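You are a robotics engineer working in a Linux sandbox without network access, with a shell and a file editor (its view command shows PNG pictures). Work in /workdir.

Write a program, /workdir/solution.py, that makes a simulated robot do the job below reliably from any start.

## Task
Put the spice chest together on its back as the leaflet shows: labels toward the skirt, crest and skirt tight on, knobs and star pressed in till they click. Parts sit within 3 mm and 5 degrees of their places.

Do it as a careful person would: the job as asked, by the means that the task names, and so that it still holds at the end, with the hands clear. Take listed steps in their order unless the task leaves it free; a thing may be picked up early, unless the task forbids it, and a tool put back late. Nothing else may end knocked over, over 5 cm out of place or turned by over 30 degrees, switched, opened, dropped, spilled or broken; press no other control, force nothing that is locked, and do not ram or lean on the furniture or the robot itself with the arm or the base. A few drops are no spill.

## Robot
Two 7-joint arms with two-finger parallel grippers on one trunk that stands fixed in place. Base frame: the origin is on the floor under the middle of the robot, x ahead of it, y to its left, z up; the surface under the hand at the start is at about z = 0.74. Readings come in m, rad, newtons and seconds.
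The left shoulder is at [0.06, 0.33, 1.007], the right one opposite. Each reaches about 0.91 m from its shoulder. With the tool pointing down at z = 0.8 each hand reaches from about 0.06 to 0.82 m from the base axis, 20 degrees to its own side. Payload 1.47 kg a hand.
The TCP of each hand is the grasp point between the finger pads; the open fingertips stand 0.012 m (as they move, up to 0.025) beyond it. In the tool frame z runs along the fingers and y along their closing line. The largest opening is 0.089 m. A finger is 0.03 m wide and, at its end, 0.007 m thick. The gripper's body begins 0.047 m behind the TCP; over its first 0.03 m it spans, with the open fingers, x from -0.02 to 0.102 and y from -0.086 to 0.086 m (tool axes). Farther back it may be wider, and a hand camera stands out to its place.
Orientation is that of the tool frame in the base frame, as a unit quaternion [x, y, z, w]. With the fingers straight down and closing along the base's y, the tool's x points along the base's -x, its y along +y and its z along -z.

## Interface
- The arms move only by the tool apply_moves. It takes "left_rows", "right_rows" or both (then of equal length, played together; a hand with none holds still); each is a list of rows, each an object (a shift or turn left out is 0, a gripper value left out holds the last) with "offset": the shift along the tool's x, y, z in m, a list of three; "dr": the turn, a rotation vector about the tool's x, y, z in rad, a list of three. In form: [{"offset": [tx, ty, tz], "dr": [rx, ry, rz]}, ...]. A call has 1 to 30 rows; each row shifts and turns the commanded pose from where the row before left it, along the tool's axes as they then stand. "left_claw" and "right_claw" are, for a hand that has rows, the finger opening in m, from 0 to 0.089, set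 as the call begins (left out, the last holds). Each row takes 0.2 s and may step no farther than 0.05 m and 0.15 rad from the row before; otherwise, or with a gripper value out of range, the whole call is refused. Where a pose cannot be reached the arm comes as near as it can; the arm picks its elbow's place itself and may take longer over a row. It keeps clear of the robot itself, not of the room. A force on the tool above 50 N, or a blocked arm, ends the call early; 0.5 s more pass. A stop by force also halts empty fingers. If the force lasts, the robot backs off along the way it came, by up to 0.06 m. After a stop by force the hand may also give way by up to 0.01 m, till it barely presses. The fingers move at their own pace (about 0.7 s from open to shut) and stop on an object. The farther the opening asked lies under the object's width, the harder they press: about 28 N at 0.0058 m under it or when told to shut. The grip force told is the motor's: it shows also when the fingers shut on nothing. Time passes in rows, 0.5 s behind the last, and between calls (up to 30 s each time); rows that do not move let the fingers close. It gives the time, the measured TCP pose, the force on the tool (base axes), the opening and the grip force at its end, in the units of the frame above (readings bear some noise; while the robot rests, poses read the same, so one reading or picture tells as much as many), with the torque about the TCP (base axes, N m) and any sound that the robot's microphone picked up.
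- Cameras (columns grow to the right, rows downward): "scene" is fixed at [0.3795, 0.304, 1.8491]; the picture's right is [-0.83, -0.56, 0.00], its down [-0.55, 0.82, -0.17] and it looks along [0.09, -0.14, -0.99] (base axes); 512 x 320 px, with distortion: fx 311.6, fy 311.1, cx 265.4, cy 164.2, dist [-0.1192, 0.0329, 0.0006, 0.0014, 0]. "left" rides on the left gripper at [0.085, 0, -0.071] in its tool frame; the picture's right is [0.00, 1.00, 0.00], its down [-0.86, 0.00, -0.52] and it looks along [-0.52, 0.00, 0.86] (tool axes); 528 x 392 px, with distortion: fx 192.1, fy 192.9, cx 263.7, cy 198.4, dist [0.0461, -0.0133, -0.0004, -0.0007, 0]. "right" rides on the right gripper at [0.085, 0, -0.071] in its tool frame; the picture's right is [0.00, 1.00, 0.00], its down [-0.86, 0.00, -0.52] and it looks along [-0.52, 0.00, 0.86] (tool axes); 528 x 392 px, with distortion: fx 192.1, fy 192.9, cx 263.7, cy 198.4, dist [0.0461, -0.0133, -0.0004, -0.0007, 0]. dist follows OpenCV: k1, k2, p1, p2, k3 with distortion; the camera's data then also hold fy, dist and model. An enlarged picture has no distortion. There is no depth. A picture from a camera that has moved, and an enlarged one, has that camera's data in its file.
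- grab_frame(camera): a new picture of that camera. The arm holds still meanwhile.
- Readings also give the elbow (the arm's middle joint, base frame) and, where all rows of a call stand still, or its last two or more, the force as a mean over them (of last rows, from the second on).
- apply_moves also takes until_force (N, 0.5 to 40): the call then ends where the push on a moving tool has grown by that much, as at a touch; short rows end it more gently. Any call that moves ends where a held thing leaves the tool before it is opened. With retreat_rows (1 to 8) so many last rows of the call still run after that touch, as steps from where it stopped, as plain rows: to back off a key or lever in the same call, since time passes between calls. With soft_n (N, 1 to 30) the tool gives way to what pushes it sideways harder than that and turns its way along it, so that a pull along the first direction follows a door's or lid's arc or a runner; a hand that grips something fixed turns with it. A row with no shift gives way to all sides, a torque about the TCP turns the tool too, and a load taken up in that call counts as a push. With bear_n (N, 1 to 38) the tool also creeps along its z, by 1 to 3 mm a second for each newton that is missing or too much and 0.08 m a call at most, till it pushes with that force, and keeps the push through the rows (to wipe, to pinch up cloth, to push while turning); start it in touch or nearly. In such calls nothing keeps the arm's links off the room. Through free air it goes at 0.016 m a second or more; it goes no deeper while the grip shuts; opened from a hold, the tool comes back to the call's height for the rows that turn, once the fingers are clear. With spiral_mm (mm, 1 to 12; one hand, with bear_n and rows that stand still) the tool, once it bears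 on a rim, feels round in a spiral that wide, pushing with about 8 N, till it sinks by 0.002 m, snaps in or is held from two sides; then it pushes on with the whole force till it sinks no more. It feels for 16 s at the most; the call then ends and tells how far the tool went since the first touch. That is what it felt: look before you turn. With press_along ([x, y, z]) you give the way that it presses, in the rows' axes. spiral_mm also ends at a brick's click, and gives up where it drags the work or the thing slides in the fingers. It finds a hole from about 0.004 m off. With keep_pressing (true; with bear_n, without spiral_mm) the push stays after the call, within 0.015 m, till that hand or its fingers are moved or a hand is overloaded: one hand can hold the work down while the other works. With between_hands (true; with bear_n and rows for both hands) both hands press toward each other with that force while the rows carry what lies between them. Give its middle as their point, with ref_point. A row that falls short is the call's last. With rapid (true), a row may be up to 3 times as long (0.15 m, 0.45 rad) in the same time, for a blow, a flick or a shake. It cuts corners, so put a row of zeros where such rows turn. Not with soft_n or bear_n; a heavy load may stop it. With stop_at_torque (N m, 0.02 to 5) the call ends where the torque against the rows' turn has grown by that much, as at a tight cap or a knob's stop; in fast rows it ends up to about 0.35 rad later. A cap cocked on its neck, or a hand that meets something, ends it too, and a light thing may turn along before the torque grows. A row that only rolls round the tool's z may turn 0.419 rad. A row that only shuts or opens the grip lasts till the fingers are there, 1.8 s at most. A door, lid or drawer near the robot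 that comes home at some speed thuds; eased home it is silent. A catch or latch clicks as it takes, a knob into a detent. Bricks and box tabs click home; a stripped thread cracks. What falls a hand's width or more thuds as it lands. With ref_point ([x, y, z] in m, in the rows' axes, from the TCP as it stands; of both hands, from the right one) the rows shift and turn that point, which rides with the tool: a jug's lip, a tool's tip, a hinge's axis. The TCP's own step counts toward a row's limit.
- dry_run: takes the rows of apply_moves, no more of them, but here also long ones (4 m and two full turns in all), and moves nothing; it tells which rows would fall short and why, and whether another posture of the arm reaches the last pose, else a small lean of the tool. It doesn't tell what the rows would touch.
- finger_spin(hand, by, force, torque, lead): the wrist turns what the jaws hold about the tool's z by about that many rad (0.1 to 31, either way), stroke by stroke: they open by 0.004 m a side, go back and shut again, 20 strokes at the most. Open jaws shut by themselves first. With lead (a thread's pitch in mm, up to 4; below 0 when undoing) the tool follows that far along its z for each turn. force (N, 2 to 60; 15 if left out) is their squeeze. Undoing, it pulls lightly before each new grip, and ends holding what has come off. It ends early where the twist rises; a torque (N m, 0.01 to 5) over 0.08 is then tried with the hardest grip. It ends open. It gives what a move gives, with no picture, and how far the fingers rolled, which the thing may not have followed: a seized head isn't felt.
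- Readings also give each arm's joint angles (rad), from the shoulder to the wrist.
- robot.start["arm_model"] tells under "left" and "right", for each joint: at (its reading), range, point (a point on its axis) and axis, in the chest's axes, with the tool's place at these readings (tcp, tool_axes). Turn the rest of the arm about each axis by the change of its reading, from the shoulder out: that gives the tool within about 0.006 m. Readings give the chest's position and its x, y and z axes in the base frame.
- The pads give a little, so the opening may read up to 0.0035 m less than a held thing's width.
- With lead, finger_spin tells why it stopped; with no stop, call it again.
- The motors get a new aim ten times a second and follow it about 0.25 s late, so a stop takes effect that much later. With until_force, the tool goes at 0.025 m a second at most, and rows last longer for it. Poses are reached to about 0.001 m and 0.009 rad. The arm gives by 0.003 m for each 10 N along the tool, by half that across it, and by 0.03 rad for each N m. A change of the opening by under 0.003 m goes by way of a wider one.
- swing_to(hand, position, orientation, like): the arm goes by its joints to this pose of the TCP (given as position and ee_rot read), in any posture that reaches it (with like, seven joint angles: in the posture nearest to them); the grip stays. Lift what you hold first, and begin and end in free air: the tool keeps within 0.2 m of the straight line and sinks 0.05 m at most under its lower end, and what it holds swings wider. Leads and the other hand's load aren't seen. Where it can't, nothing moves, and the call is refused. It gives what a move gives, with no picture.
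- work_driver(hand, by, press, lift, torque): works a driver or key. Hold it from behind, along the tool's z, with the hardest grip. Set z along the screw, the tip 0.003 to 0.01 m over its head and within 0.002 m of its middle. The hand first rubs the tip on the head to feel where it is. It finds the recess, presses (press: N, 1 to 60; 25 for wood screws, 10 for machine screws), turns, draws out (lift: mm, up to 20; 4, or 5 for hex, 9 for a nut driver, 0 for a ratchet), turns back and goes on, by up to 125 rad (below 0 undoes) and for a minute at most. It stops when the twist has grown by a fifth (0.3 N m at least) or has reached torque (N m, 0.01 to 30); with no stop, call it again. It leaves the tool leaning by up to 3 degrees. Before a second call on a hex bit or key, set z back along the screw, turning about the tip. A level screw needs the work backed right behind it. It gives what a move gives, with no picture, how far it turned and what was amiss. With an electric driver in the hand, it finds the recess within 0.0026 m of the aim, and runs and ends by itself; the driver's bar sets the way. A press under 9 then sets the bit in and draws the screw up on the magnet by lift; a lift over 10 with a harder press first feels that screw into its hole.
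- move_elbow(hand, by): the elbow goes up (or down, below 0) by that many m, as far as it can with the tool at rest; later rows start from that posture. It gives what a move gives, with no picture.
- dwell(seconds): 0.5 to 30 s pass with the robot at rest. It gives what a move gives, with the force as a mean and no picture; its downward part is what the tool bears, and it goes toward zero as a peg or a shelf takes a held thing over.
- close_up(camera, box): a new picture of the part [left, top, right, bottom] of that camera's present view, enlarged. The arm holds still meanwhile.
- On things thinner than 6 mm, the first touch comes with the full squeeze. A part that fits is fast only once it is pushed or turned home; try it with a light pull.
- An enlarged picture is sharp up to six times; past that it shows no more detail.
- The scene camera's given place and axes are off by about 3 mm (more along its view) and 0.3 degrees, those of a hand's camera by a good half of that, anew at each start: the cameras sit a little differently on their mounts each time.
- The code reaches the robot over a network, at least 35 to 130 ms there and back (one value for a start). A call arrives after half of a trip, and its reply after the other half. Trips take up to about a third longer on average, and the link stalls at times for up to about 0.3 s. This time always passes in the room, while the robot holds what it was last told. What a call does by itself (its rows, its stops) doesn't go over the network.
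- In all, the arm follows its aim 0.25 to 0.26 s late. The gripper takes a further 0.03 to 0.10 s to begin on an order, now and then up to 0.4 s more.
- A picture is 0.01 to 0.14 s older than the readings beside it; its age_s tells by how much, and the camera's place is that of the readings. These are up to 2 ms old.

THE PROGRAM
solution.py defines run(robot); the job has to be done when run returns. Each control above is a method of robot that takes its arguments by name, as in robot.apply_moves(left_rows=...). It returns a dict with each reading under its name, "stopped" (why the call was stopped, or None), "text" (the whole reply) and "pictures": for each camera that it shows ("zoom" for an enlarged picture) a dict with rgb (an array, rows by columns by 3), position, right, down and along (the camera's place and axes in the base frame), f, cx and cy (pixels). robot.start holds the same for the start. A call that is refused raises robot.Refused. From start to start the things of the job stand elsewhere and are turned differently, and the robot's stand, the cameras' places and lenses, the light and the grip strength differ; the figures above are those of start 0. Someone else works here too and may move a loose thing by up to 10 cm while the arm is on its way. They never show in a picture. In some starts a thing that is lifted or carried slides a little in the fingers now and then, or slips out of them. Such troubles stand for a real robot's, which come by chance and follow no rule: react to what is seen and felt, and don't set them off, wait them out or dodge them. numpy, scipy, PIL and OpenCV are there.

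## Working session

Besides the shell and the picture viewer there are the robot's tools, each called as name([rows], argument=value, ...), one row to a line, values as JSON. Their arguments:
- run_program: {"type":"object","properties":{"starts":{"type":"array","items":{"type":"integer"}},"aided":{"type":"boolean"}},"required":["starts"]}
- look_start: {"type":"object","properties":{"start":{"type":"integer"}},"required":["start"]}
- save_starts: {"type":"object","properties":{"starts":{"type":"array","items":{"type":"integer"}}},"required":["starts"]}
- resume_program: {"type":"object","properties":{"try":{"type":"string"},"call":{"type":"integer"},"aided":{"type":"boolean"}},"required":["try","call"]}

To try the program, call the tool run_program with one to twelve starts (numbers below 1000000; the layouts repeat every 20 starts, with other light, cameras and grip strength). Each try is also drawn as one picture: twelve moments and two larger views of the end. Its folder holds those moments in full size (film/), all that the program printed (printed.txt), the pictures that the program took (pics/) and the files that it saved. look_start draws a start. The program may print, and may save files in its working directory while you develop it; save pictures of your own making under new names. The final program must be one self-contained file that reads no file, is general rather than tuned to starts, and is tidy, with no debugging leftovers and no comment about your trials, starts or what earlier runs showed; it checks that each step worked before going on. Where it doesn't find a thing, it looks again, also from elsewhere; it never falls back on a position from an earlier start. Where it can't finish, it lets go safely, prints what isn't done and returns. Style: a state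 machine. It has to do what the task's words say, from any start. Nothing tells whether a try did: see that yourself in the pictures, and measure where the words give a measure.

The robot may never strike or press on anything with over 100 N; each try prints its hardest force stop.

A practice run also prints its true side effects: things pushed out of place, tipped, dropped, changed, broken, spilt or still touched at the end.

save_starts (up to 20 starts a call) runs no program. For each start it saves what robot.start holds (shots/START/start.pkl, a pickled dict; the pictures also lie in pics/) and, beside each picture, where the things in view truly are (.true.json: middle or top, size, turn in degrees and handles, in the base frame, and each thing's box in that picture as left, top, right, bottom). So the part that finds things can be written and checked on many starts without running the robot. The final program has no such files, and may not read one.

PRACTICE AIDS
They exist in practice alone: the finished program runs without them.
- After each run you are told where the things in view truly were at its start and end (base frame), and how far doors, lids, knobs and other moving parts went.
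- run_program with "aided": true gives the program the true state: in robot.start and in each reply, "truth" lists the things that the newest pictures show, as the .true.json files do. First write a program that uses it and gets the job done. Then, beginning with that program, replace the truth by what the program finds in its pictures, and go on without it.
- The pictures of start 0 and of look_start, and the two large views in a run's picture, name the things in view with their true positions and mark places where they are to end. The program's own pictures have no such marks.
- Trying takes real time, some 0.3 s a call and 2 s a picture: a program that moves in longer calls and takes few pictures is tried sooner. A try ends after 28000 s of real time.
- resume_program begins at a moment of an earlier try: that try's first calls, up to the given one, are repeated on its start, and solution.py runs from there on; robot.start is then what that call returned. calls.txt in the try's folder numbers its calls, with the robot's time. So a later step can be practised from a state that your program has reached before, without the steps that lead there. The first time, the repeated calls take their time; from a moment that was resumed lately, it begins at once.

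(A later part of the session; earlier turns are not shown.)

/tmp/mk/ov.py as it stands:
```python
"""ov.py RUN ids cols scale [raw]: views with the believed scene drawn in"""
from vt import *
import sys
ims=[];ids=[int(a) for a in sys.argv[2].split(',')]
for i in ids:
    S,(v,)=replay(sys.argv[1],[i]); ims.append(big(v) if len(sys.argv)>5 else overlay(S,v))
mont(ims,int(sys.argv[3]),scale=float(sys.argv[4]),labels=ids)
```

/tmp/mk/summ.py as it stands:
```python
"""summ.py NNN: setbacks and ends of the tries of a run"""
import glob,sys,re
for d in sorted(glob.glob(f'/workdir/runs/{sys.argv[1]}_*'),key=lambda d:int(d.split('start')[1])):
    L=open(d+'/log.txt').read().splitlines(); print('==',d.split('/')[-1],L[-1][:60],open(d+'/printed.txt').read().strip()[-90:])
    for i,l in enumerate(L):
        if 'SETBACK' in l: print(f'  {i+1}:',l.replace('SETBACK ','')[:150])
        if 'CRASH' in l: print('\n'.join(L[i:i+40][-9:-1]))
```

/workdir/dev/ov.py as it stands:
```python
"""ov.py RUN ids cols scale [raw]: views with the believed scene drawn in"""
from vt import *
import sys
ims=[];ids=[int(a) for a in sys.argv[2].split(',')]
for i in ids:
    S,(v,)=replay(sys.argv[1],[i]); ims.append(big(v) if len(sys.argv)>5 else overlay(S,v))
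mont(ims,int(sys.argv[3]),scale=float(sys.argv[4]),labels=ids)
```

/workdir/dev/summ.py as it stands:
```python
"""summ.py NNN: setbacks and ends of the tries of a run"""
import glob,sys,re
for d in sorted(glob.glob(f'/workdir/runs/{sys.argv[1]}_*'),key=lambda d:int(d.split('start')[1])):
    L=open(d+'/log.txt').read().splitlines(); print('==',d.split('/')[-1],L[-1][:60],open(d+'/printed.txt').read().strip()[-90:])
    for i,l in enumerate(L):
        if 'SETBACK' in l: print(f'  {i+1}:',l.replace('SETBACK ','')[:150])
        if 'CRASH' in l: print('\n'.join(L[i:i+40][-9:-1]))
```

run_program(starts=[161,162,164,165,167,168,169,171,173,175,176,177])

```text
start 161: the program ran to its end; ended at 698 s after 442 calls; force stops 0; side effects: none; picture: runs/026_start161/film.png
truly, at the start (base frame, m): black spice chest case middle [0.615, 0.235, 0.771], turned -90.0 degrees; long slotted divider middle [0.754, 0.535, 0.776], turned -90.0 degrees; short slotted divider middle [0.666, 0.535, 0.776], turned -90.0 degrees; short slotted divider middle [0.71, 0.535, 0.776], turned -90.0 degrees; red spice drawer middle [0.746, 0.2, 0.774], turned 133.0 degrees; yellow spice drawer middle [0.568, -0.144, 0.774], turned -63.0 degrees; green spice drawer middle [0.68, -0.01, 0.774], turned 93.0 degrees; blue spice drawer middle [0.474, 0.1, 0.774], turned 96.0 degrees; cream spice drawer middle [0.771, -0.039, 0.774], turned 85.0 degrees; brown spice drawer middle [0.592, -0.016, 0.774], turned -144.0 degrees; arched crest board middle [0.552, 0.502, 0.748], turned 97.0 degrees; scalloped skirt board middle [0.448, 0.511, 0.748], turned 83.0 degrees; wooden drawer knob middle [0.745, -0.106, 0.754], turned -44.0 degrees; wooden drawer knob middle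 [0.474, 0.209, 0.754], turned 155.0 degrees; wooden drawer knob middle [0.799, 0.094, 0.754], turned 77.0 degrees; wooden drawer knob middle [0.753, -0.157, 0.754], turned -69.0 degrees
truly, at the end (base frame, m): black spice chest case middle [0.639, 0.305, 0.771], turned -165.0 degrees; long slotted divider middle [0.639, 0.305, 0.774], turned -165.0 degrees; short slotted divider middle [0.669, 0.313, 0.774], turned -75.0 degrees; short slotted divider middle [0.608, 0.297, 0.774], turned -75.0 degrees; red spice drawer middle [0.707, 0.296, 0.78], turned -165.0 degrees; yellow spice drawer middle [0.646, 0.279, 0.78], turned -164.0 degrees; green spice drawer middle [0.585, 0.263, 0.78], turned -165.0 degrees; blue spice drawer middle [0.693, 0.347, 0.78], turned -165.0 degrees; cream spice drawer middle [0.632, 0.33, 0.78], turned -165.0 degrees; brown spice drawer middle [0.571, 0.313, 0.78], turned -165.0 degrees; arched crest board middle [0.662, 0.22, 0.748], turned -165.0 degrees; scalloped skirt board middle [0.618, 0.381, 0.748], turned 15.0 degrees; wooden drawer knob middle [0.647, 0.275, 0.821], turned -31.0 degrees; wooden drawer knob middle [0.587, 0.259, 0.821], turned 155.0 degrees; wooden drawer knob middle [0.708, 0.292, 0.821], turned 87.0 degrees; wooden drawer knob middle [0.633, 0.326, 0.821], turned -73.0 degrees
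The spice chest is put together.

start 162: the program ran to its end; ended at 775 s after 491 calls; force stops 0; side effects: none; picture: runs/026_start162/film.png
truly, at the start (base frame, m): black spice chest case middle [0.497, 0.199, 0.771], turned 170.0 degrees; long slotted divider middle [0.704, 0.485, 0.776], turned -90.0 degrees; short slotted divider middle [0.616, 0.485, 0.776], turned -90.0 degrees; short slotted divider middle [0.66, 0.485, 0.776], turned -90.0 degrees; red spice drawer middle [0.681, 0.084, 0.774], turned 77.0 degrees; yellow spice drawer middle [0.578, -0.256, 0.774], turned 91.0 degrees; green spice drawer middle [0.699, 0.201, 0.774], turned 84.0 degrees; blue spice drawer middle [0.508, 0.059, 0.774], turned 63.0 degrees; cream spice drawer middle [0.846, -0.159, 0.774], turned -180.0 degrees; brown spice drawer middle [0.583, -0.03, 0.774], turned 91.0 degrees; arched crest board middle [0.519, 0.486, 0.748], turned -96.0 degrees; scalloped skirt board middle [0.418, 0.502, 0.748], turned -97.0 degrees; wooden drawer knob middle [0.69, -0.189, 0.754], turned 18.0 degrees; wooden drawer knob middle [0.367, -0.092, 0.754], turned -92.0 degrees; wooden drawer knob middle [0.547, -0.089, 0.754], turned -74.0 degrees; wooden drawer knob middle [0.393, 0.079, 0.748], turned -150.0 degrees
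truly, at the end (base frame, m): black spice chest case middle [0.509, 0.249, 0.771], turned 90.0 degrees; long slotted divider middle [0.509, 0.249, 0.774], turned 90.0 degrees; short slotted divider middle [0.509, 0.281, 0.774], turned 0.0 degrees; short slotted divider middle [0.509, 0.217, 0.774], turned -180.0 degrees; red spice drawer middle [0.535, 0.313, 0.78], turned -90.0 degrees; yellow spice drawer middle [0.535, 0.25, 0.78], turned -90.0 degrees; green spice drawer middle [0.535, 0.186, 0.78], turned -90.0 degrees; blue spice drawer middle [0.482, 0.312, 0.78], turned -90.0 degrees; cream spice drawer middle [0.483, 0.248, 0.78], turned -90.0 degrees; brown spice drawer middle [0.483, 0.185, 0.78], turned -90.0 degrees; arched crest board middle [0.597, 0.25, 0.748], turned -90.0 degrees; scalloped skirt board middle [0.43, 0.249, 0.748], turned 90.0 degrees; wooden drawer knob middle [0.539, 0.313, 0.821], turned 121.0 degrees; wooden drawer knob middle [0.486, 0.312, 0.821], turned -96.0 degrees; wooden drawer knob middle [0.487, 0.248, 0.821], turned -59.0 degrees; wooden drawer knob middle [0.487, 0.185, 0.821], turned -62.0 degrees
The spice chest is put together.

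start 164: the program ran to its end; ended at 806 s after 484 calls; force stops 0; side effects: none; picture: runs/026_start164/film.png
truly, at the start (base frame, m): black spice chest case middle [0.606, 0.148, 0.771], turned -88.0 degrees; long slotted divider middle [0.754, 0.385, 0.776], turned -90.0 degrees; short slotted divider middle [0.666, 0.385, 0.776], turned -90.0 degrees; short slotted divider middle [0.71, 0.385, 0.776], turned -90.0 degrees; red spice drawer middle [0.691, -0.227, 0.774], turned 12.0 degrees; yellow spice drawer middle [0.593, -0.303, 0.774], turned 127.0 degrees; green spice drawer middle [0.462, 0.15, 0.774], turned -165.0 degrees; blue spice drawer middle [0.753, 0.036, 0.774], turned -99.0 degrees; cream spice drawer middle [0.807, -0.202, 0.774], turned -107.0 degrees; brown spice drawer middle [0.752, -0.101, 0.774], turned -14.0 degrees; arched crest board middle [0.577, 0.394, 0.748], turned -96.0 degrees; scalloped skirt board middle [0.485, 0.376, 0.748], turned -85.0 degrees; wooden drawer knob middle [0.574, -0.098, 0.754], turned -158.0 degrees; wooden drawer knob middle [0.428, -0.298, 0.754], turned -98.0 degrees; wooden drawer knob middle [0.502, -0.043, 0.754], turned 159.0 degrees; wooden drawer knob middle [0.592, -0.018, 0.754], turned 35.0 degrees
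truly, at the end (base frame, m): black spice chest case middle [0.541, 0.148, 0.771], turned 0.0 degrees; long slotted divider middle [0.541, 0.148, 0.774], turned 0.0 degrees; short slotted divider middle [0.572, 0.148, 0.774], turned -90.0 degrees; short slotted divider middle [0.509, 0.148, 0.774], turned -90.0 degrees; red spice drawer middle [0.477, 0.175, 0.78], turned 0.0 degrees; yellow spice drawer middle [0.541, 0.175, 0.78], turned 0.0 degrees; green spice drawer middle [0.604, 0.175, 0.78], turned 1.0 degrees; blue spice drawer middle [0.478, 0.122, 0.78], turned 0.0 degrees; cream spice drawer middle [0.541, 0.122, 0.78], turned 0.0 degrees; brown spice drawer middle [0.604, 0.122, 0.78], turned 0.0 degrees; arched crest board middle [0.541, 0.237, 0.748], turned 0.0 degrees; scalloped skirt board middle [0.541, 0.07, 0.748], turned 180.0 degrees; wooden drawer knob middle [0.541, 0.126, 0.821], turned -152.0 degrees; wooden drawer knob middle [0.477, 0.179, 0.821], turned -99.0 degrees; wooden drawer knob middle [0.478, 0.126, 0.821], turned 146.0 degrees; wooden drawer knob middle [0.604, 0.126, 0.821], turned 32.0 degrees
The spice chest is put together.

start 165: the program ran to its end; ended at 788 s after 477 calls; force stops 0; side effects: none; picture: runs/026_start165/film.png
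truly, at the start (base frame, m): black spice chest case middle [0.634, 0.19, 0.771], turned -91.0 degrees; long slotted divider middle [0.754, 0.485, 0.776], turned -90.0 degrees; short slotted divider middle [0.666, 0.485, 0.776], turned -90.0 degrees; short slotted divider middle [0.71, 0.485, 0.776], turned -90.0 degrees; red spice drawer middle [0.881, -0.086, 0.774], turned -41.0 degrees; yellow spice drawer middle [0.557, -0.225, 0.774], turned 88.0 degrees; green spice drawer middle [0.688, 0.013, 0.774], turned 102.0 degrees; blue spice drawer middle [0.608, -0.013, 0.774], turned -91.0 degrees; cream spice drawer middle [0.885, -0.181, 0.774], turned -121.0 degrees; brown spice drawer middle [0.577, -0.11, 0.774], turned -4.0 degrees; arched crest board middle [0.566, 0.469, 0.748], turned -85.0 degrees; scalloped skirt board middle [0.465, 0.537, 0.748], turned -101.0 degrees; wooden drawer knob middle [0.445, 0.156, 0.754], turned 31.0 degrees; wooden drawer knob middle [0.747, -0.042, 0.754], turned 176.0 degrees; wooden drawer knob middle [0.526, 0.048, 0.754], turned -79.0 degrees; wooden drawer knob middle [0.668, -0.084, 0.754], turned 49.0 degrees
truly, at the end (base frame, m): black spice chest case middle [0.606, 0.228, 0.771], turned -43.0 degrees; long slotted divider middle [0.606, 0.228, 0.774], turned -43.0 degrees; short slotted divider middle [0.583, 0.249, 0.774], turned -133.0 degrees; short slotted divider middle [0.629, 0.207, 0.774], turned -133.0 degrees; red spice drawer middle [0.577, 0.29, 0.78], turned -43.0 degrees; yellow spice drawer middle [0.624, 0.248, 0.78], turned -43.0 degrees; green spice drawer middle [0.67, 0.205, 0.78], turned -43.0 degrees; blue spice drawer middle [0.542, 0.252, 0.78], turned -43.0 degrees; cream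 spice drawer middle [0.588, 0.209, 0.78], turned -43.0 degrees; brown spice drawer middle [0.634, 0.166, 0.78], turned -42.0 degrees; arched crest board middle [0.666, 0.293, 0.748], turned -43.0 degrees; scalloped skirt board middle [0.553, 0.17, 0.748], turned 137.0 degrees; wooden drawer knob middle [0.544, 0.255, 0.821], turned 20.0 degrees; wooden drawer knob middle [0.58, 0.293, 0.821], turned 28.0 degrees; wooden drawer knob middle [0.591, 0.212, 0.821], turned -144.0 degrees; wooden drawer knob middle [0.637, 0.169, 0.821], turned -81.0 degrees
The spice chest is put together.

start 167: the program ran to its end; ended at 745 s after 342 calls; force stops 0; side effects: none; picture: runs/026_start167/film.png
truly, at the start (base frame, m): black spice chest case middle [0.687, 0.173, 0.771], turned -174.0 degrees; long slotted divider middle [0.754, 0.385, 0.776], turned -90.0 degrees; short slotted divider middle [0.666, 0.385, 0.776], turned -90.0 degrees; short slotted divider middle [0.71, 0.385, 0.776], turned -90.0 degrees; red spice drawer middle [0.568, 0.04, 0.774], turned 15.0 degrees; yellow spice drawer middle [0.505, -0.36, 0.774], turned 81.0 degrees; green spice drawer middle [0.751, -0.039, 0.774], turned 10.0 degrees; blue spice drawer middle [0.661, -0.057, 0.774], turned -5.0 degrees; cream spice drawer middle [0.765, -0.127, 0.774], turned 124.0 degrees; brown spice drawer middle [0.672, -0.249, 0.774], turned 55.0 degrees; arched crest board middle [0.589, 0.384, 0.748], turned -94.0 degrees; scalloped skirt board middle [0.465, 0.378, 0.748], turned -77.0 degrees; wooden drawer knob middle [0.665, -0.332, 0.754], turned 14.0 degrees; wooden drawer knob middle [0.544, -0.149, 0.754], turned -64.0 degrees; wooden drawer knob middle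 [0.427, -0.335, 0.754], turned -153.0 degrees; wooden drawer knob middle [0.803, -0.302, 0.754], turned -64.0 degrees
truly, at the end (base frame, m): black spice chest case middle [0.517, 0.154, 0.771], turned 180.0 degrees; long slotted divider middle [0.521, 0.153, 0.778], turned 170.0 degrees; short slotted divider middle [0.666, 0.385, 0.776], turned -90.0 degrees; short slotted divider middle [0.71, 0.385, 0.776], turned -90.0 degrees; red spice drawer middle [0.47, 0.559, 0.774], turned -45.0 degrees; yellow spice drawer middle [0.505, -0.36, 0.774], turned 81.0 degrees; green spice drawer middle [0.751, -0.039, 0.774], turned 10.0 degrees; blue spice drawer middle [0.661, -0.057, 0.774], turned -5.0 degrees; cream spice drawer middle [0.765, -0.127, 0.774], turned 124.0 degrees; brown spice drawer middle [0.672, -0.249, 0.774], turned 55.0 degrees; arched crest board middle [0.589, 0.384, 0.748], turned -94.0 degrees; scalloped skirt board middle [0.465, 0.378, 0.748], turned -77.0 degrees; wooden drawer knob middle [0.665, -0.332, 0.754], turned 14.0 degrees; wooden drawer knob middle [0.544, -0.149, 0.754], turned -64.0 degrees; wooden drawer knob middle [0.427, -0.335, 0.754], turned -153.0 degrees; wooden drawer knob middle [0.454, -0.001, 0.754], turned 119.0 degrees
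Not done: short divider, short divider, crest, skirt, red drawer, yellow drawer, green drawer, blue drawer, cream drawer, brown drawer, star, knob, knob, knob, knob, knob, knob

start 168: the program ran to its end; ended at 527 s after 306 calls; force stops 0; side effects: none; picture: runs/026_start168/film.png
truly, at the start (base frame, m): black spice chest case middle [0.684, 0.152, 0.771], turned -89.0 degrees; long slotted divider middle [0.804, 0.385, 0.776], turned -90.0 degrees; short slotted divider middle [0.716, 0.385, 0.776], turned -90.0 degrees; short slotted divider middle [0.76, 0.385, 0.776], turned -90.0 degrees; red spice drawer middle [0.694, -0.205, 0.774], turned -100.0 degrees; yellow spice drawer middle [0.695, -0.29, 0.774], turned 15.0 degrees; green spice drawer middle [0.509, -0.05, 0.774], turned -135.0 degrees; blue spice drawer middle [0.758, -0.022, 0.774], turned 14.0 degrees; cream spice drawer middle [0.784, -0.218, 0.774], turned 169.0 degrees; brown spice drawer middle [0.655, -0.07, 0.774], turned -14.0 degrees; arched crest board middle [0.637, 0.381, 0.748], turned -88.0 degrees; scalloped skirt board middle [0.538, 0.432, 0.748], turned -85.0 degrees; wooden drawer knob middle [0.574, 0.216, 0.754], turned -148.0 degrees; wooden drawer knob middle [0.545, 0.15, 0.754], turned 110.0 degrees; wooden drawer knob middle [0.636, -0.135, 0.754], turned -98.0 degrees; wooden drawer knob middle [0.53, 0.095, 0.754], turned 113.0 degrees
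truly, at the end (base frame, m): black spice chest case middle [0.57, 0.091, 0.771], turned -179.0 degrees; long slotted divider middle [0.57, 0.091, 0.774], turned 0.0 degrees; short slotted divider middle [0.602, 0.092, 0.774], turned -90.0 degrees; short slotted divider middle [0.539, 0.091, 0.774], turned -90.0 degrees; red spice drawer middle [0.694, -0.205, 0.774], turned -100.0 degrees; yellow spice drawer middle [0.695, -0.29, 0.774], turned 15.0 degrees; green spice drawer middle [0.721, 0.271, 0.774], turned -135.0 degrees; blue spice drawer middle [0.758, -0.022, 0.774], turned 14.0 degrees; cream spice drawer middle [0.784, -0.218, 0.774], turned 169.0 degrees; brown spice drawer middle [0.641, 0.331, 0.774], turned 0.0 degrees; arched crest board middle [0.569, 0.18, 0.748], turned 1.0 degrees; scalloped skirt board middle [0.571, -0.031, 0.748], turned -179.0 degrees; wooden drawer knob middle [0.565, -0.193, 0.764], turned 145.0 degrees; wooden drawer knob middle [0.54, -0.125, 0.764], turned 120.0 degrees; wooden drawer knob middle [0.636, -0.135, 0.754], turned -98.0 degrees; wooden drawer knob middle [0.515, -0.192, 0.764], turned 112.0 degrees
Not done: skirt, red drawer, yellow drawer, green drawer, blue drawer, cream drawer, brown drawer, star, knob, knob, knob, knob, knob, knob

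start 169: the program ran to its end; ended at 648 s after 427 calls; force stops 0; side effects: none; picture: runs/026_start169/film.png
truly, at the start (base frame, m): black spice chest case middle [0.617, 0.203, 0.771], turned -110.0 degrees; long slotted divider middle [0.754, 0.485, 0.776], turned -90.0 degrees; short slotted divider middle [0.666, 0.485, 0.776], turned -90.0 degrees; short slotted divider middle [0.71, 0.485, 0.776], turned -90.0 degrees; red spice drawer middle [0.678, -0.039, 0.774], turned -101.0 degrees; yellow spice drawer middle [0.575, -0.117, 0.774], turned -140.0 degrees; green spice drawer middle [0.819, -0.159, 0.774], turned -171.0 degrees; blue spice drawer middle [0.594, 0.011, 0.774], turned -93.0 degrees; cream spice drawer middle [0.677, -0.141, 0.774], turned -51.0 degrees; brown spice drawer middle [0.785, 0.057, 0.774], turned 84.0 degrees; arched crest board middle [0.551, 0.464, 0.748], turned -67.0 degrees; scalloped skirt board middle [0.426, 0.491, 0.748], turned -86.0 degrees; wooden drawer knob middle [0.509, 0.029, 0.754], turned 131.0 degrees; wooden drawer knob middle [0.825, -0.019, 0.754], turned -148.0 degrees; wooden drawer knob middle [0.478, 0.125, 0.754], turned 81.0 degrees; wooden drawer knob middle [0.737, -0.012, 0.754], turned -101.0 degrees
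truly, at the end (base frame, m): black spice chest case middle [0.606, 0.261, 0.771], turned 180.0 degrees; long slotted divider middle [0.606, 0.261, 0.774], turned 180.0 degrees; short slotted divider middle [0.638, 0.261, 0.774], turned -90.0 degrees; short slotted divider middle [0.575, 0.261, 0.774], turned -90.0 degrees; red spice drawer middle [0.544, 0.289, 0.78], turned 0.0 degrees; yellow spice drawer middle [0.606, 0.288, 0.78], turned 0.0 degrees; green spice drawer middle [0.669, 0.287, 0.78], turned 0.0 degrees; blue spice drawer middle [0.544, 0.235, 0.78], turned 0.0 degrees; cream spice drawer middle [0.606, 0.234, 0.78], turned -1.0 degrees; brown spice drawer middle [0.669, 0.234, 0.78], turned 0.0 degrees; arched crest board middle [0.607, 0.35, 0.748], turned 0.0 degrees; scalloped skirt board middle [0.606, 0.183, 0.748], turned 180.0 degrees; wooden drawer knob middle [0.606, 0.238, 0.821], turned 132.0 degrees; wooden drawer knob middle [0.606, 0.292, 0.821], turned -101.0 degrees; wooden drawer knob middle [0.544, 0.239, 0.821], turned 91.0 degrees; wooden drawer knob middle [0.669, 0.238, 0.821], turned -108.0 degrees
The spice chest is put together.

start 171: the program ran to its end; ended at 769 s after 483 calls; force stops 0; side effects: none; picture: runs/026_start171/film.png
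truly, at the start (base frame, m): black spice chest case middle [0.572, 0.349, 0.771], turned -179.0 degrees; long slotted divider middle [0.754, 0.585, 0.776], turned -90.0 degrees; short slotted divider middle [0.666, 0.585, 0.776], turned -90.0 degrees; short slotted divider middle [0.71, 0.585, 0.776], turned -90.0 degrees; red spice drawer middle [0.727, 0.039, 0.774], turned -177.0 degrees; yellow spice drawer middle [0.609, -0.055, 0.774], turned 167.0 degrees; green spice drawer middle [0.45, 0.146, 0.774], turned -175.0 degrees; blue spice drawer middle [0.547, -0.164, 0.774], turned 96.0 degrees; cream spice drawer middle [0.725, -0.1, 0.774], turned -111.0 degrees; brown spice drawer middle [0.614, 0.2, 0.774], turned -158.0 degrees; arched crest board middle [0.581, 0.558, 0.748], turned -91.0 degrees; scalloped skirt board middle [0.496, 0.589, 0.748], turned 96.0 degrees; wooden drawer knob middle [0.521, 0.129, 0.754], turned -142.0 degrees; wooden drawer knob middle [0.476, 0.254, 0.754], turned -169.0 degrees; wooden drawer knob middle [0.626, 0.076, 0.754], turned 150.0 degrees; wooden drawer knob middle [0.491, -0.176, 0.75], turned -154.0 degrees
truly, at the end (base frame, m): black spice chest case middle [0.62, 0.359, 0.771], turned -166.0 degrees; long slotted divider middle [0.62, 0.359, 0.774], turned -166.0 degrees; short slotted divider middle [0.651, 0.367, 0.774], turned -76.0 degrees; short slotted divider middle [0.589, 0.351, 0.774], turned -76.0 degrees; red spice drawer middle [0.688, 0.349, 0.78], turned -166.0 degrees; yellow spice drawer middle [0.627, 0.334, 0.78], turned -166.0 degrees; green spice drawer middle [0.565, 0.318, 0.78], turned -166.0 degrees; blue spice drawer middle [0.675, 0.4, 0.78], turned -166.0 degrees; cream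 spice drawer middle [0.614, 0.385, 0.78], turned -166.0 degrees; brown spice drawer middle [0.552, 0.37, 0.78], turned -166.0 degrees; arched crest board middle [0.64, 0.273, 0.748], turned -166.0 degrees; scalloped skirt board middle [0.601, 0.435, 0.748], turned 14.0 degrees; wooden drawer knob middle [0.628, 0.33, 0.821], turned -140.0 degrees; wooden drawer knob middle [0.566, 0.314, 0.821], turned 179.0 degrees; wooden drawer knob middle [0.689, 0.345, 0.821], turned 142.0 degrees; wooden drawer knob middle [0.676, 0.396, 0.821], turned 130.0 degrees
The spice chest is put together.

start 173: the program ran to its end; ended at 838 s after 534 calls; force stops 0; side effects: none; picture: runs/026_start173/film.png
truly, at the start (base frame, m): black spice chest case middle [0.567, 0.205, 0.771], turned -85.0 degrees; long slotted divider middle [0.704, 0.485, 0.776], turned -90.0 degrees; short slotted divider middle [0.616, 0.485, 0.776], turned -90.0 degrees; short slotted divider middle [0.66, 0.485, 0.776], turned -90.0 degrees; red spice drawer middle [0.875, -0.042, 0.774], turned -18.0 degrees; yellow spice drawer middle [0.599, -0.188, 0.774], turned -120.0 degrees; green spice drawer middle [0.479, 0.038, 0.774], turned 154.0 degrees; blue spice drawer middle [0.432, 0.25, 0.774], turned -95.0 degrees; cream spice drawer middle [0.757, -0.172, 0.774], turned 18.0 degrees; brown spice drawer middle [0.544, -0.046, 0.774], turned -161.0 degrees; arched crest board middle [0.532, 0.491, 0.748], turned -107.0 degrees; scalloped skirt board middle [0.42, 0.479, 0.748], turned 93.0 degrees; wooden drawer knob middle [0.445, 0.109, 0.754], turned 141.0 degrees; wooden drawer knob middle [0.705, 0.153, 0.754], turned -31.0 degrees; wooden drawer knob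 middle [0.674, -0.109, 0.754], turned 75.0 degrees; wooden drawer knob middle [0.682, 0.015, 0.754], turned -69.0 degrees
truly, at the end (base frame, m): black spice chest case middle [0.54, 0.229, 0.771], turned 91.0 degrees; short slotted divider middle [0.541, 0.198, 0.774], turned -179.0 degrees; short slotted divider middle [0.54, 0.261, 0.774], turned -179.0 degrees; red spice drawer middle [0.515, 0.165, 0.78], turned 91.0 degrees; yellow spice drawer middle [0.514, 0.229, 0.78], turned 91.0 degrees; green spice drawer middle [0.513, 0.292, 0.78], turned 91.0 degrees; blue spice drawer middle [0.568, 0.166, 0.78], turned 91.0 degrees; cream spice drawer middle [0.567, 0.23, 0.78], turned 92.0 degrees; brown spice drawer middle [0.566, 0.293, 0.78], turned 90.0 degrees; arched crest board middle [0.452, 0.228, 0.748], turned 91.0 degrees; scalloped skirt board middle [0.619, 0.231, 0.748], turned -89.0 degrees; wooden drawer knob middle [0.563, 0.23, 0.821], turned 154.0 degrees; wooden drawer knob middle [0.564, 0.166, 0.821], turned -39.0 degrees; wooden drawer knob middle [0.562, 0.293, 0.821], turned 75.0 degrees; wooden drawer knob middle [0.51, 0.229, 0.821], turned -41.0 degrees; wooden drawer knob middle [0.509, 0.292, 0.821], turned 114.0 degrees
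The spice chest is put together.

start 175: the program ran to its end; ended at 737 s after 449 calls; force stops 0; side effects: none; picture: runs/026_start175/film.png
truly, at the start (base frame, m): black spice chest case middle [0.548, 0.289, 0.771], turned 170.0 degrees; long slotted divider middle [0.754, 0.585, 0.776], turned -90.0 degrees; short slotted divider middle [0.666, 0.585, 0.776], turned -90.0 degrees; short slotted divider middle [0.71, 0.585, 0.776], turned -90.0 degrees; red spice drawer middle [0.656, 0.096, 0.774], turned -22.0 degrees; yellow spice drawer middle [0.728, 0.319, 0.774], turned 76.0 degrees; green spice drawer middle [0.852, 0.004, 0.774], turned -33.0 degrees; blue spice drawer middle [0.757, 0.22, 0.774], turned -99.0 degrees; cream spice drawer middle [0.723, -0.001, 0.774], turned -159.0 degrees; brown spice drawer middle [0.625, -0.023, 0.774], turned 179.0 degrees; arched crest board middle [0.46, 0.572, 0.748], turned -91.0 degrees; scalloped skirt board middle [0.629, 0.436, 0.748], turned 172.0 degrees; wooden drawer knob middle [0.445, 0.162, 0.754], turned -25.0 degrees; wooden drawer knob middle [0.412, 0.082, 0.754], turned -162.0 degrees; wooden drawer knob middle [0.612, -0.078, 0.754], turned 28.0 degrees; wooden drawer knob middle [0.56, 0.148, 0.754], turned -32.0 degrees
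truly, at the end (base frame, m): black spice chest case middle [0.556, 0.327, 0.771], turned 165.0 degrees; short slotted divider middle [0.587, 0.319, 0.774], turned -105.0 degrees; short slotted divider middle [0.526, 0.335, 0.774], turned -105.0 degrees; red spice drawer middle [0.502, 0.368, 0.78], turned -15.0 degrees; yellow spice drawer middle [0.564, 0.352, 0.78], turned -15.0 degrees; green spice drawer middle [0.624, 0.337, 0.78], turned -15.0 degrees; blue spice drawer middle [0.488, 0.318, 0.78], turned -15.0 degrees; cream spice drawer middle [0.55, 0.301, 0.78], turned -15.0 degrees; brown spice drawer middle [0.611, 0.286, 0.78], turned -15.0 degrees; arched crest board middle [0.578, 0.413, 0.748], turned -15.0 degrees; scalloped skirt board middle [0.536, 0.251, 0.748], turned 165.0 degrees; wooden drawer knob middle [0.489, 0.321, 0.821], turned -21.0 degrees; wooden drawer knob middle [0.551, 0.305, 0.821], turned -175.0 degrees; wooden drawer knob middle [0.625, 0.341, 0.821], turned 13.0 degrees; wooden drawer knob middle [0.612, 0.29, 0.821], turned -35.0 degrees; wooden drawer knob middle [0.565, 0.356, 0.821], turned 12.0 degrees
The spice chest is put together.

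start 176: the program ran to its end; ended at 891 s after 553 calls; force stops 0; side effects: none; picture: runs/026_start176/film.png
truly, at the start (base frame, m): black spice chest case middle [0.668, 0.124, 0.771], turned -84.0 degrees; long slotted divider middle [0.754, 0.435, 0.776], turned -90.0 degrees; short slotted divider middle [0.666, 0.435, 0.776], turned -90.0 degrees; short slotted divider middle [0.71, 0.435, 0.776], turned -90.0 degrees; red spice drawer middle [0.671, -0.158, 0.774], turned -51.0 degrees; yellow spice drawer middle [0.615, -0.245, 0.774], turned -90.0 degrees; green spice drawer middle [0.7, -0.066, 0.774], turned -108.0 degrees; blue spice drawer middle [0.51, 0.009, 0.774], turned -2.0 degrees; cream spice drawer middle [0.883, -0.104, 0.774], turned -78.0 degrees; brown spice drawer middle [0.793, -0.176, 0.774], turned -165.0 degrees; arched crest board middle [0.598, 0.367, 0.748], turned -92.0 degrees; scalloped skirt board middle [0.46, 0.378, 0.748], turned -125.0 degrees; wooden drawer knob middle [0.637, -0.053, 0.754], turned -55.0 degrees; wooden drawer knob middle [0.428, -0.174, 0.754], turned -45.0 degrees; wooden drawer knob middle [0.424, 0.056, 0.754], turned -15.0 degrees; wooden drawer knob middle [0.472, 0.072, 0.754], turned -106.0 degrees
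truly, at the end (base frame, m): black spice chest case middle [0.622, 0.168, 0.771], turned -165.0 degrees; long slotted divider middle [0.622, 0.168, 0.774], turned -165.0 degrees; short slotted divider middle [0.653, 0.177, 0.774], turned -75.0 degrees; short slotted divider middle [0.591, 0.16, 0.774], turned -75.0 degrees; red spice drawer middle [0.554, 0.178, 0.78], turned 15.0 degrees; yellow spice drawer middle [0.615, 0.194, 0.78], turned 15.0 degrees; green spice drawer middle [0.676, 0.211, 0.78], turned 15.0 degrees; blue spice drawer middle [0.568, 0.126, 0.78], turned 15.0 degrees; cream spice drawer middle [0.629, 0.143, 0.78], turned 15.0 degrees; brown spice drawer middle [0.691, 0.159, 0.78], turned 15.0 degrees; arched crest board middle [0.599, 0.254, 0.748], turned 15.0 degrees; scalloped skirt board middle [0.643, 0.093, 0.748], turned -165.0 degrees; wooden drawer knob middle [0.553, 0.182, 0.821], turned 3.0 degrees; wooden drawer knob middle [0.614, 0.197, 0.821], turned -49.0 degrees; wooden drawer knob middle [0.628, 0.147, 0.821], turned -29.0 degrees; wooden drawer knob middle [0.567, 0.13, 0.821], turned -117.0 degrees
The spice chest is put together.

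start 177: the program ran to its end; ended at 721 s after 445 calls; force stops 0; side effects: none; picture: runs/026_start177/film.png
truly, at the start (base frame, m): black spice chest case middle [0.418, 0.255, 0.771], turned 3.0 degrees; long slotted divider middle [0.604, 0.485, 0.776], turned -90.0 degrees; short slotted divider middle [0.516, 0.485, 0.776], turned -90.0 degrees; short slotted divider middle [0.56, 0.485, 0.776], turned -90.0 degrees; red spice drawer middle [0.656, -0.091, 0.774], turned 19.0 degrees; yellow spice drawer middle [0.45, -0.183, 0.774], turned 17.0 degrees; green spice drawer middle [0.572, 0.114, 0.774], turned -11.0 degrees; blue spice drawer middle [0.406, 0.102, 0.774], turned 164.0 degrees; cream spice drawer middle [0.564, -0.024, 0.774], turned 8.0 degrees; brown spice drawer middle [0.425, -0.07, 0.774], turned 173.0 degrees; arched crest board middle [0.436, 0.458, 0.748], turned -83.0 degrees; scalloped skirt board middle [0.302, 0.489, 0.748], turned -94.0 degrees; wooden drawer knob middle [0.733, -0.144, 0.754], turned 73.0 degrees; wooden drawer knob middle [0.532, -0.079, 0.754], turned 8.0 degrees; wooden drawer knob middle [0.305, -0.261, 0.754], turned -5.0 degrees; wooden drawer knob middle [0.476, 0.009, 0.754], turned -91.0 degrees
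truly, at the end (base frame, m): black spice chest case middle [0.442, 0.229, 0.771], turned -30.0 degrees; long slotted divider middle [0.442, 0.229, 0.774], turned -29.0 degrees; short slotted divider middle [0.414, 0.245, 0.774], turned -119.0 degrees; short slotted divider middle [0.47, 0.214, 0.774], turned -120.0 degrees; red spice drawer middle [0.4, 0.284, 0.78], turned -29.0 degrees; yellow spice drawer middle [0.454, 0.252, 0.78], turned -29.0 degrees; green spice drawer middle [0.51, 0.221, 0.78], turned -29.0 degrees; blue spice drawer middle [0.374, 0.237, 0.78], turned -30.0 degrees; cream spice drawer middle [0.429, 0.206, 0.78], turned -29.0 degrees; brown spice drawer middle [0.484, 0.174, 0.78], turned -29.0 degrees; arched crest board middle [0.485, 0.306, 0.748], turned -30.0 degrees; scalloped skirt board middle [0.404, 0.161, 0.748], turned 150.0 degrees; wooden drawer knob middle [0.376, 0.24, 0.821], turned 79.0 degrees; wooden drawer knob middle [0.512, 0.225, 0.821], turned -5.0 degrees; wooden drawer knob middle [0.402, 0.287, 0.821], turned 32.0 degrees; wooden drawer knob middle [0.486, 0.178, 0.821], turned -100.0 degrees
The spice chest is put together.
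```

```bash
cd /workdir; cp -r src dev/src_026; python dev/summ.py 026 | cut -c1-260; echo; cat runs/026_start167/printed.txt; cat runs/026_start168/printed.txt
```

```text
== 026_start161 [ 698 c442] cpu 53.42 wall 1463.05 The spice chest is put together.
== 026_start162 [ 775 c491] cpu 65.00 wall 1600.68 The spice chest is put together.
  12: [  68 c33] long divider : it is no longer held as it was
  15: [  69 c34] long divider : the left arm was stopped: stopped in row 2 (left hand): the held thing left the tool; the commanded pose is now the measured
  198: [ 379 c231] brown drawer : it is not where it was
  227: [ 423 c260] yellow drawer : the right arm was stopped: stopped in row 5 (right hand): the held thing left the tool; the commanded pose is now the meas
  229: [ 424 c261] yellow drawer : it has slipped out of the fingers
== 026_start164 [ 806 c484] cpu 56.79 wall 1641.47 The spice chest is put together.
  239: [ 456 c265] yellow drawer : the right arm was stopped: stopped in row 4 (right hand): the held thing left the tool; the commanded pose is now the meas
  241: [ 458 c266] yellow drawer : it has slipped out of the fingers
== 026_start165 [ 788 c477] cpu 64.98 wall 1608.98 The spice chest is put together.
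  154: [ 309 c181] blue drawer : it is not where it was
  394: [ 673 c411] knob : it is not to be seen
== 026_start167 [ 745 c342] cpu 29.39 wall 1811.61  drawer, blue drawer, cream drawer, brown drawer, star, knob, knob, knob, knob, knob, knob
  56: [ 165 c85] long divider : one end is caught on the rim
  75: [ 207 c103] long divider : one end is caught on the rim
  117: [ 303 c147] short divider : it does not go in
  141: [ 355 c170] short divider : it does not go in
  163: [ 410 c194] short divider : it does not go in
  185: [ 462 c217] short divider : it does not go in
  207: [ 517 c241] short divider : it does not go in
  229: [ 568 c264] short divider : it does not go in
  252: [ 623 c288] short divider : it does not go in
  274: [ 676 c311] short divider : it does not go in
  297: [ 732 c335] short divider : it does not go in
== 026_start168 [ 526 c306] cpu 41.43 wall 1066.23  drawer, blue drawer, cream drawer, brown drawer, star, knob, knob, knob, knob, knob, knob
  172: [ 376 c218] skirt : no hand gets there
  181: [ 388 c226] skirt : no hand gets there
  190: [ 404 c236] skirt : no hand gets there
  199: [ 422 c246] skirt : no hand gets there
  208: [ 440 c256] skirt : no hand gets there
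  217: [ 458 c266] skirt : no hand gets there
  239: [ 489 c285] skirt : no hand gets there
  248: [ 507 c295] skirt : no hand gets there
  257: [ 524 c305] skirt : no hand gets there
== 026_start169 [ 648 c427] cpu 50.66 wall 1389.29 The spice chest is put together.
== 026_start171 [ 769 c483] cpu 69.14 wall 1634.94 The spice chest is put together.
  362: [ 609 c388] knob : it is not in its place
  383: [ 645 c410] knob : there is no way to move it
== 026_start173 [ 838 c534] cpu 81.86 wall 1737.71 The spice chest is put together.
  40: [ 111 c65] short divider : the left arm was stopped: stopped in row 2 (left hand): the held thing left the tool; the commanded pose is now the measure
  42: [ 113 c67] short divider : it has slipped out of the fingers
  69: [ 165 c96] short divider : it is not where it was
  175: [ 406 c241] green drawer : the left arm was stopped: stopped in row 3 (left hand): the held thing left the tool; the commanded pose is now the measure
  177: [ 409 c243] green drawer : it has slipped out of the fingers
== 026_start175 [ 737 c449] cpu 64.45 wall 1532.67 The spice chest is put together.
== 026_start176 [ 891 c553] cpu 81.57 wall 1820.99 The spice chest is put together.
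  28: [  91 c51] case : the left arm was stopped: stopped in row 2 (left hand): the held thing left the tool; the commanded pose is now the measured one
  30: [  93 c53] case : it has slipped out of the fingers
  237: [ 437 c274] brown drawer : the left arm was stopped: stopped in row 4 (left hand): the held thing left the tool; the commanded pose is now the measure
  239: [ 439 c275] brown drawer : it has slipped out of the fingers
  357: [ 633 c399] knob : it is not where it was
  392: [ 734 c454] knob : it is not in its place
== 026_start177 [ 721 c445] cpu 78.74 wall 1525.75 The spice chest is put together.

Not done: short divider, short divider, crest, skirt, red drawer, yellow drawer, green drawer, blue drawer, cream drawer, brown drawer, star, knob, knob, knob, knob, knob, knob
Not done: skirt, red drawer, yellow drawer, green drawer, blue drawer, cream drawer, brown drawer, star, knob, knob, knob, knob, knob, knob
```

```bash
cd /workdir; n=$(grep -n "APPROACH long" runs/026_start167/log.txt | head -1 | cut -d: -f1); wc -l runs/026_start167/log.txt; sed -n "$n,$((n+75))p" runs/026_start167/log.txt | cut -c1-190
```

```text
300 runs/026_start167/log.txt
[ 126 c70] APPROACH long divider
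[ 129 c73]     trk rack v 23 ok 0.76 0.66 (0.4 0.5 -0.1 -0.0 0.0 -0.1)
[ 129 c73]     fit long divider v 23 ok 0.92 0.87 (-0.7 0.1 -0.1 0.0 0.0 0.0)
[ 129 c73] GRIP long divider l tool (754.4 384.6 798.5 90.0 0.0) lift 0.00 open 21.00 cost 0.28 table 
[ 133 c74]     . apply l 13   F (-0.3 0.6 0.5) T (-0.2 0.2 0.0) w 21.70 off (0.1 -0.1 0.7)
[ 134 c75]     . apply l 1   F (-0.6 0.0 -0.3) T (-0.2 0.1 0.1) w 6.20 off (0.1 -0.1 -0.5)
[ 135 c76] CARRY long divider
[ 141 c79]     hand long divider v 24 ok 0.88 0.77 (-0.1 -0.2 -0.4 0.1 0.0 -0.1) lean 0.09
[ 141 c80]     trk case v 25 ok 0.78 0.92 (0.0 -0.1 0.1 -0.0 0.0 -0.1)
[ 141 c80] PLACE long divider l tool (523.9 168.0 796.1 0.2 0.1) lift 0.00 open 13.00 cost 0.00 case GOAL
[ 144 c81]     . apply l 7   F (-1.1 0.4 -0.1) T (-0.2 0.3 0.0) w 6.20 off (-0.5 -0.3 56.8)
[ 150 c82]     . apply l 30   F (1.7 0.4 4.6) T (0.0 2.3 0.7) w 6.20 off (0.0 0.2 52.3)
[ 157 c83]     . apply l 30   F (0.8 0.7 1.7) T (0.5 2.0 0.0) w 6.20 off (0.2 -0.2 51.1)
[ 163 c84]     . apply l 30   F (0.0 -1.0 1.0) T (-0.3 1.9 0.5) w 6.20 off (-1.0 0.1 50.7)
[ 165 c85]     . apply l 3   F (1.6 0.1 3.9) T (0.1 2.8 0.2) w 6.20 off (0.0 -0.4 46.3)
[ 165 c85] SETBACK long divider : one end is caught on the rim
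[ 165 c85] RECOVER long divider
[ 166 c86] SEARCH long divider
[ 173 c90]     trk case v 27 ok 0.77 0.92 (5.7 -1.4 -0.4 -0.0 -0.0 -0.7)
[ 173 c90]     found case (529.6 166.4 739.1 -0.6 0.0)
[ 173 c90] CARRY long divider
[ 173 c90] LEVEL long divider
[ 176 c91]     loaded swing (0.5 -0.0 -0.6 0.0 0.2 -0.0 -0.1) (0.0 0.0)
[ 177 c93]     trk case v 28 ok 0.80 0.88 (0.4 0.2 -0.1 -0.0 0.0 -0.1)
[ 182 c94]     . apply l 21 stopped in row 18 (left hand): the force on the tool changed by as muc  F (0.8 0.2 0.6) T (-0.2 0.5 0.1) w 6.20 off (-1.5 -58.6 54.6)
[ 183 c95] CARRY long divider
[ 184 c97]     hand long divider v 29 ok 0.87 0.80 (-0.2 -0.0 -0.0 0.0 0.0 0.1) lean 0.16
[ 184 c98]     trk case v 30 ok 0.80 0.89 (0.1 -0.2 0.1 0.0 0.0 0.0)
[ 184 c98] PLACE long divider l tool (530.1 166.1 794.3 179.4 0.1) lift 0.00 open 13.00 cost 0.00 case GOAL
[ 186 c99]     . apply l 7   F (0.9 -0.6 -0.2) T (0.1 -0.2 0.2) w 6.20 off (-2.3 0.8 57.0)
[ 193 c100]     . apply l 30   F (0.5 -0.3 6.7) T (0.6 0.8 -0.1) w 6.20 off (-0.2 0.4 54.3)
[ 200 c101]     . apply l 30   F (-0.3 1.6 7.5) T (0.5 0.5 -0.4) w 6.20 off (-2.2 1.0 53.9)
[ 206 c102]     . apply l 30   F (-0.8 -0.6 1.7) T (0.1 2.7 0.0) w 6.20 off (-2.3 0.5 50.7)
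[ 207 c103]     . apply l 3   F (-0.2 -0.1 3.7) T (0.1 3.2 -0.4) w 6.20 off (-1.3 0.5 46.6)
[ 207 c103] SETBACK long divider : one end is caught on the rim
[ 207 c103] RECOVER long divider
[ 208 c104] SEARCH long divider
[ 215 c108] CARRY long divider
[ 215 c108] LEVEL long divider
[ 218 c110]     trk case v 33 ok 0.80 0.88 (-0.2 -0.4 0.3 -0.0 0.0 -0.2)
[ 222 c111]     . apply l 21 stopped in row 18 (left hand): the force on the tool changed by as muc  F (-0.8 0.8 0.0) T (0.1 -0.5 0.1) w 6.20 off (-1.6 58.6 53.9)
[ 224 c112] CARRY long divider
[ 225 c114]     hand long divider v 34 ok 0.88 0.74 (0.0 0.0 0.2 -0.0 0.0 -0.1) lean 0.30
[ 225 c115]     trk case v 35 ok 0.78 0.90 (0.3 0.5 0.2 0.0 -0.0 0.2)
[ 225 c115] PLACE long divider l tool (532.0 166.3 792.2 -1.1 0.2) lift 0.00 open 13.00 cost 0.00 case GOAL
[ 227 c116]     . apply l 7   F (0.0 0.6 -0.9) T (0.1 0.1 -0.2) w 6.20 off (-1.1 0.1 57.4)
[ 234 c117]     . apply l 30   F (0.4 -2.1 1.1) T (-0.7 -2.8 -0.2) w 6.20 off (-0.6 0.1 52.6)
[ 240 c118]     . apply l 30   F (1.0 1.5 -0.1) T (0.3 -0.3 -0.8) w 6.20 off (-1.1 -0.2 51.5)
[ 242 c119]     . apply l 3 stopped in row 3 (left hand): the force on the tool changed by as much  F (0.4 -0.7 -0.1) T (0.2 -0.6 -0.2) w 6.20 off (-1.0 -0.6 50.0)
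[ 242 c120]     fit case v 36 ok 0.84 0.83 (-0.2 -2.4 0.2 -0.0 -0.0 -0.9)
[ 243 c121]     . apply l 11 stopped in row 4 (left hand): the force on the tool changed by as much  F (0.2 -0.1 -0.3) T (0.1 -0.3 0.4) w 6.20 off (-0.4 -0.8 47.1)
[ 250 c122]     . apply l 30   F (-2.0 0.1 3.7) T (-0.4 -1.9 0.5) w 6.20 off (-1.4 0.0 45.6)
[ 251 c123]     . apply l 10 stopped in row 6 (left hand): the force on the tool changed by as much  F (0.8 -0.1 0.1) T (0.1 0.0 -0.1) w 6.20 off (0.9 -0.3 31.4)
[ 254 c126]     trk case v 37 ok 0.69 0.77 (-2.4 -2.8 0.0 0.0 -0.0 -1.2)
[ 254 c126]     fit long divider v 37 ok 0.59 0.93 (0.4 3.3 1.5 3.9 -0.6 0.3)
[ 254 c126] APPROACH short divider
[ 258 c129]     trk rack v 38 ok 0.68 0.88 (-1.6 -0.2 0.2 0.0 -0.0 -0.1)
[ 258 c129]     fit short divider v 38 ok 0.93 0.56 (0.2 -0.0 -0.0 0.0 -0.0 0.1)
[ 258 c129] GRIP short divider l tool (666.0 385.5 807.6 -90.1 0.0) lift 0.00 open 21.00 cost 0.23 table 
[ 261 c130]     . apply l 10   F (-0.5 0.0 -0.1) T (-0.1 -0.3 -0.2) w 20.90 off (0.3 0.3 -0.5)
[ 262 c131]     . apply l 1   F (0.0 0.0 0.4) T (-0.1 0.2 0.1) w 6.00 off (0.8 -0.6 -0.4)
[ 263 c132] CARRY short divider
[ 268 c135]     hand short divider v 39 ok 0.86 0.73 (-0.1 -0.2 -0.5 0.1 -0.1 -0.2) lean 0.18
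[ 268 c136]     trk case v 40 ok 0.68 0.59 (-0.2 0.4 0.0 -0.0 -0.0 0.1)
[ 268 c136] PLACE short divider l tool (561.1 161.7 805.0 -92.2 0.1) lift 22.45 open 13.00 cost 0.23 case GOAL
[ 271 c137]     . apply l 7 stopped in row 7 (left hand): the force on the tool changed by as much  F (-0.4 0.4 -0.4) T (0.0 -0.1 0.2) w 6.00 off (0.1 -0.4 62.2)
[ 278 c138]     . apply l 30   F (-0.4 0.0 -0.3) T (0.5 0.0 -0.3) w 6.00 off (0.1 0.6 55.7)
[ 279 c139]     . apply l 5 stopped in row 3 (left hand): the force on the tool changed by as much  F (-0.7 1.4 -0.2) T (-0.1 -0.1 0.1) w 6.00 off (0.2 0.8 54.1)
[ 279 c140]     fit case v 41 ok 0.68 0.57 (-0.5 0.1 0.1 0.0 -0.0 0.0)
[ 280 c141]     . apply l 7 stopped in row 4 (left hand): the force on the tool changed by as much  F (0.5 2.4 1.6) T (0.2 -1.1 0.6) w 6.00 off (1.1 2.5 46.6)
[ 287 c142]     . apply l 30   F (0.6 -0.1 2.4) T (-1.0 0.2 -0.2) w 6.00 off (-0.4 0.6 46.0)
[ 288 c143]     . apply l 5 stopped in row 3 (left hand): the force on the tool changed by as much  F (0.4 0.8 1.1) T (-0.6 0.0 0.1) w 6.00 off (-0.2 0.9 45.6)
[ 294 c144]     . apply l 30   F (-2.4 1.7 5.6) T (-0.6 1.6 0.4) w 6.00 off (-0.5 0.3 45.0)
[ 296 c145]     . apply l 5 stopped in row 3 (left hand): the force on the tool changed by as much  F (-1.8 -0.1 2.4) T (-0.1 0.6 0.0) w 6.00 off (-0.7 0.4 45.0)
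[ 302 c146]     . apply l 30   F (-1.3 0.6 5.8) T (-0.5 1.2 0.4) w 6.00 off (0.2 0.3 44.6)
[ 303 c147]     . apply l 4 stopped in row 3 (left hand): the force on the tool changed by as much  F (-0.3 -0.1 1.9) T (-0.3 0.6 0.1) w 6.00 off (0.1 0.3 44.6)
```

```bash
cd /workdir/dev; python ov.py 026_start167 25,36,37,40 2 1.5 2>&1 | tail -3; cp /tmp/a.png /tmp/a167.png; sed -n 150,200p ../runs/026_start168/log.txt | cut -c1-190
```

```text
[ 344 c196] PLACE brown drawer l tool (637.4 330.4 812.0 -0.0 14.3) lift 0.00 open 65.00 cost 1.10 table 
[ 347 c197]     . apply l 7 stopped in row 7 (left hand): the force on the tool changed by as much  F (-0.4 0.7 0.3) T (0.0 -0.4 0.1) w 49.90 off (0.6 0.7 0.5)
[ 350 c200]     trk brown drawer v 56 ok 0.78 0.81 (-0.2 0.7 -0.1 -0.0 -0.0 -0.1)
[ 350 c200] APPROACH skirt
[ 354 c203]     trk skirt v 57 ok 0.75 0.93 (-1.0 -0.4 0.1 -0.0 -0.0 0.0)
[ 354 c203] GRIP skirt l tool (542.0 432.8 766.5 -85.2 0.0) lift 0.00 open 48.80 cost 0.05 table 
[ 357 c204]     . apply l 8   F (0.3 0.5 -0.5) T (-0.4 -0.4 -0.5) w 48.20 off (0.1 -0.1 -0.1)
[ 358 c205]     . apply l 1   F (1.3 0.1 0.0) T (-0.1 -0.1 -0.1) w 33.90 off (-0.0 0.8 -0.1)
[ 360 c206] CARRY skirt
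[ 368 c210]     hand skirt v 58 ok 0.80 0.92 (-0.2 0.2 0.5 0.1 -0.2 -0.1) lean 0.37
[ 368 c211]     trk case v 59 ok 0.80 0.86 (1.1 2.0 -0.3 0.0 0.0 0.1)
[ 368 c211]     fit crest v 59 UNSEEN
[ 368 c211] PLACE skirt l tool (573.2 -34.8 765.8 -179.4 0.3) lift 0.54 open 40.80 cost 0.06 case GOAL
[ 371 c212]     . apply l 7   F (0.5 -0.8 2.3) T (-0.9 -0.2 0.0) w 33.90 off (-0.3 0.5 0.8)
[ 373 c215]     trk case v 60 ok 0.77 0.87 (-0.2 -0.0 -0.2 0.0 0.0 0.0)
[ 373 c215]     trk skirt v 60 ok 0.73 0.93 (0.7 -0.6 -0.0 0.0 -0.0 -0.2)
[ 373 c215] PUSH skirt
[ 376 c217]     . apply l 5   F (-0.6 1.0 0.1) T (0.1 0.2 0.2) w 0.00 off (572.2 22.3 884.0)
[ 376 c218]     trk case v 61 ok 0.68 0.74 (-0.1 0.4 -0.3 -0.0 0.0 -0.2)
[ 376 c218]     fit crest v 61 UNSEEN
[ 376 c218]     trk skirt v 61 ok 0.80 0.95 (0.1 0.4 0.0 0.0 -0.0 0.3)
[ 376 c218]     gaps (-0.1 1.0 0.0) (0.2 50.2 0.2)
[ 376 c218] SETBACK skirt : no hand gets there
[ 376 c218] RECOVER skirt
[ 378 c219] SEARCH skirt
[ 386 c224] PUSH skirt
[ 388 c225]     . apply r 5   F (-0.1 -0.1 0.5) T (-0.3 0.4 -0.5) w 0.00 off (570.8 21.9 883.5)
[ 388 c226]     trk case v 64 ok 0.86 0.79 (-0.6 -0.2 0.4 0.0 -0.0 -0.1)
[ 388 c226]     fit crest v 64 UNSEEN
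[ 388 c226]     trk skirt v 64 ok 0.81 0.93 (0.7 -0.1 0.2 -0.0 0.0 -0.2)
[ 388 c226]     gaps (1.1 1.4 -0.0) (0.2 48.9 0.2)
[ 388 c226] SETBACK skirt : no hand gets there
[ 388 c226] RECOVER skirt
[ 390 c227] SEARCH skirt
[ 397 c232] PUSH skirt
[ 404 c235]     . apply r 2   F (-0.1 0.1 0.1) T (0.0 0.1 0.1) w 0.00 off (570.7 21.5 884.6)
[ 404 c236]     trk case v 67 ok 0.86 0.80 (-0.2 0.4 0.2 0.0 -0.0 -0.1)
[ 404 c236]     fit crest v 67 UNSEEN
[ 404 c236]     trk skirt v 67 ok 0.82 0.93 (0.6 -0.9 0.2 -0.0 0.0 -0.2)
[ 404 c236]     gaps (1.0 1.7 -0.1) (0.1 48.9 0.2)
[ 404 c236] SETBACK skirt : no hand gets there
[ 404 c236] RECOVER skirt
[ 406 c237] SEARCH skirt
[ 414 c242] PUSH skirt
[ 422 c245]     . apply r 2   F (-0.2 -0.5 -0.8) T (-0.2 -0.2 -0.3) w 0.00 off (570.2 21.6 885.0)
[ 422 c246]     trk case v 70 ok 0.86 0.81 (0.1 0.4 0.0 0.0 -0.0 -0.1)
[ 422 c246]     fit crest v 70 UNSEEN
[ 422 c246]     trk skirt v 70 ok 0.82 0.93 (0.2 -0.9 0.1 -0.0 0.0 -0.2)
[ 422 c246]     gaps (0.9 2.0 -0.2) (0.1 48.9 0.2)
[ 422 c246] SETBACK skirt : no hand gets there
[ 422 c246] RECOVER skirt
```

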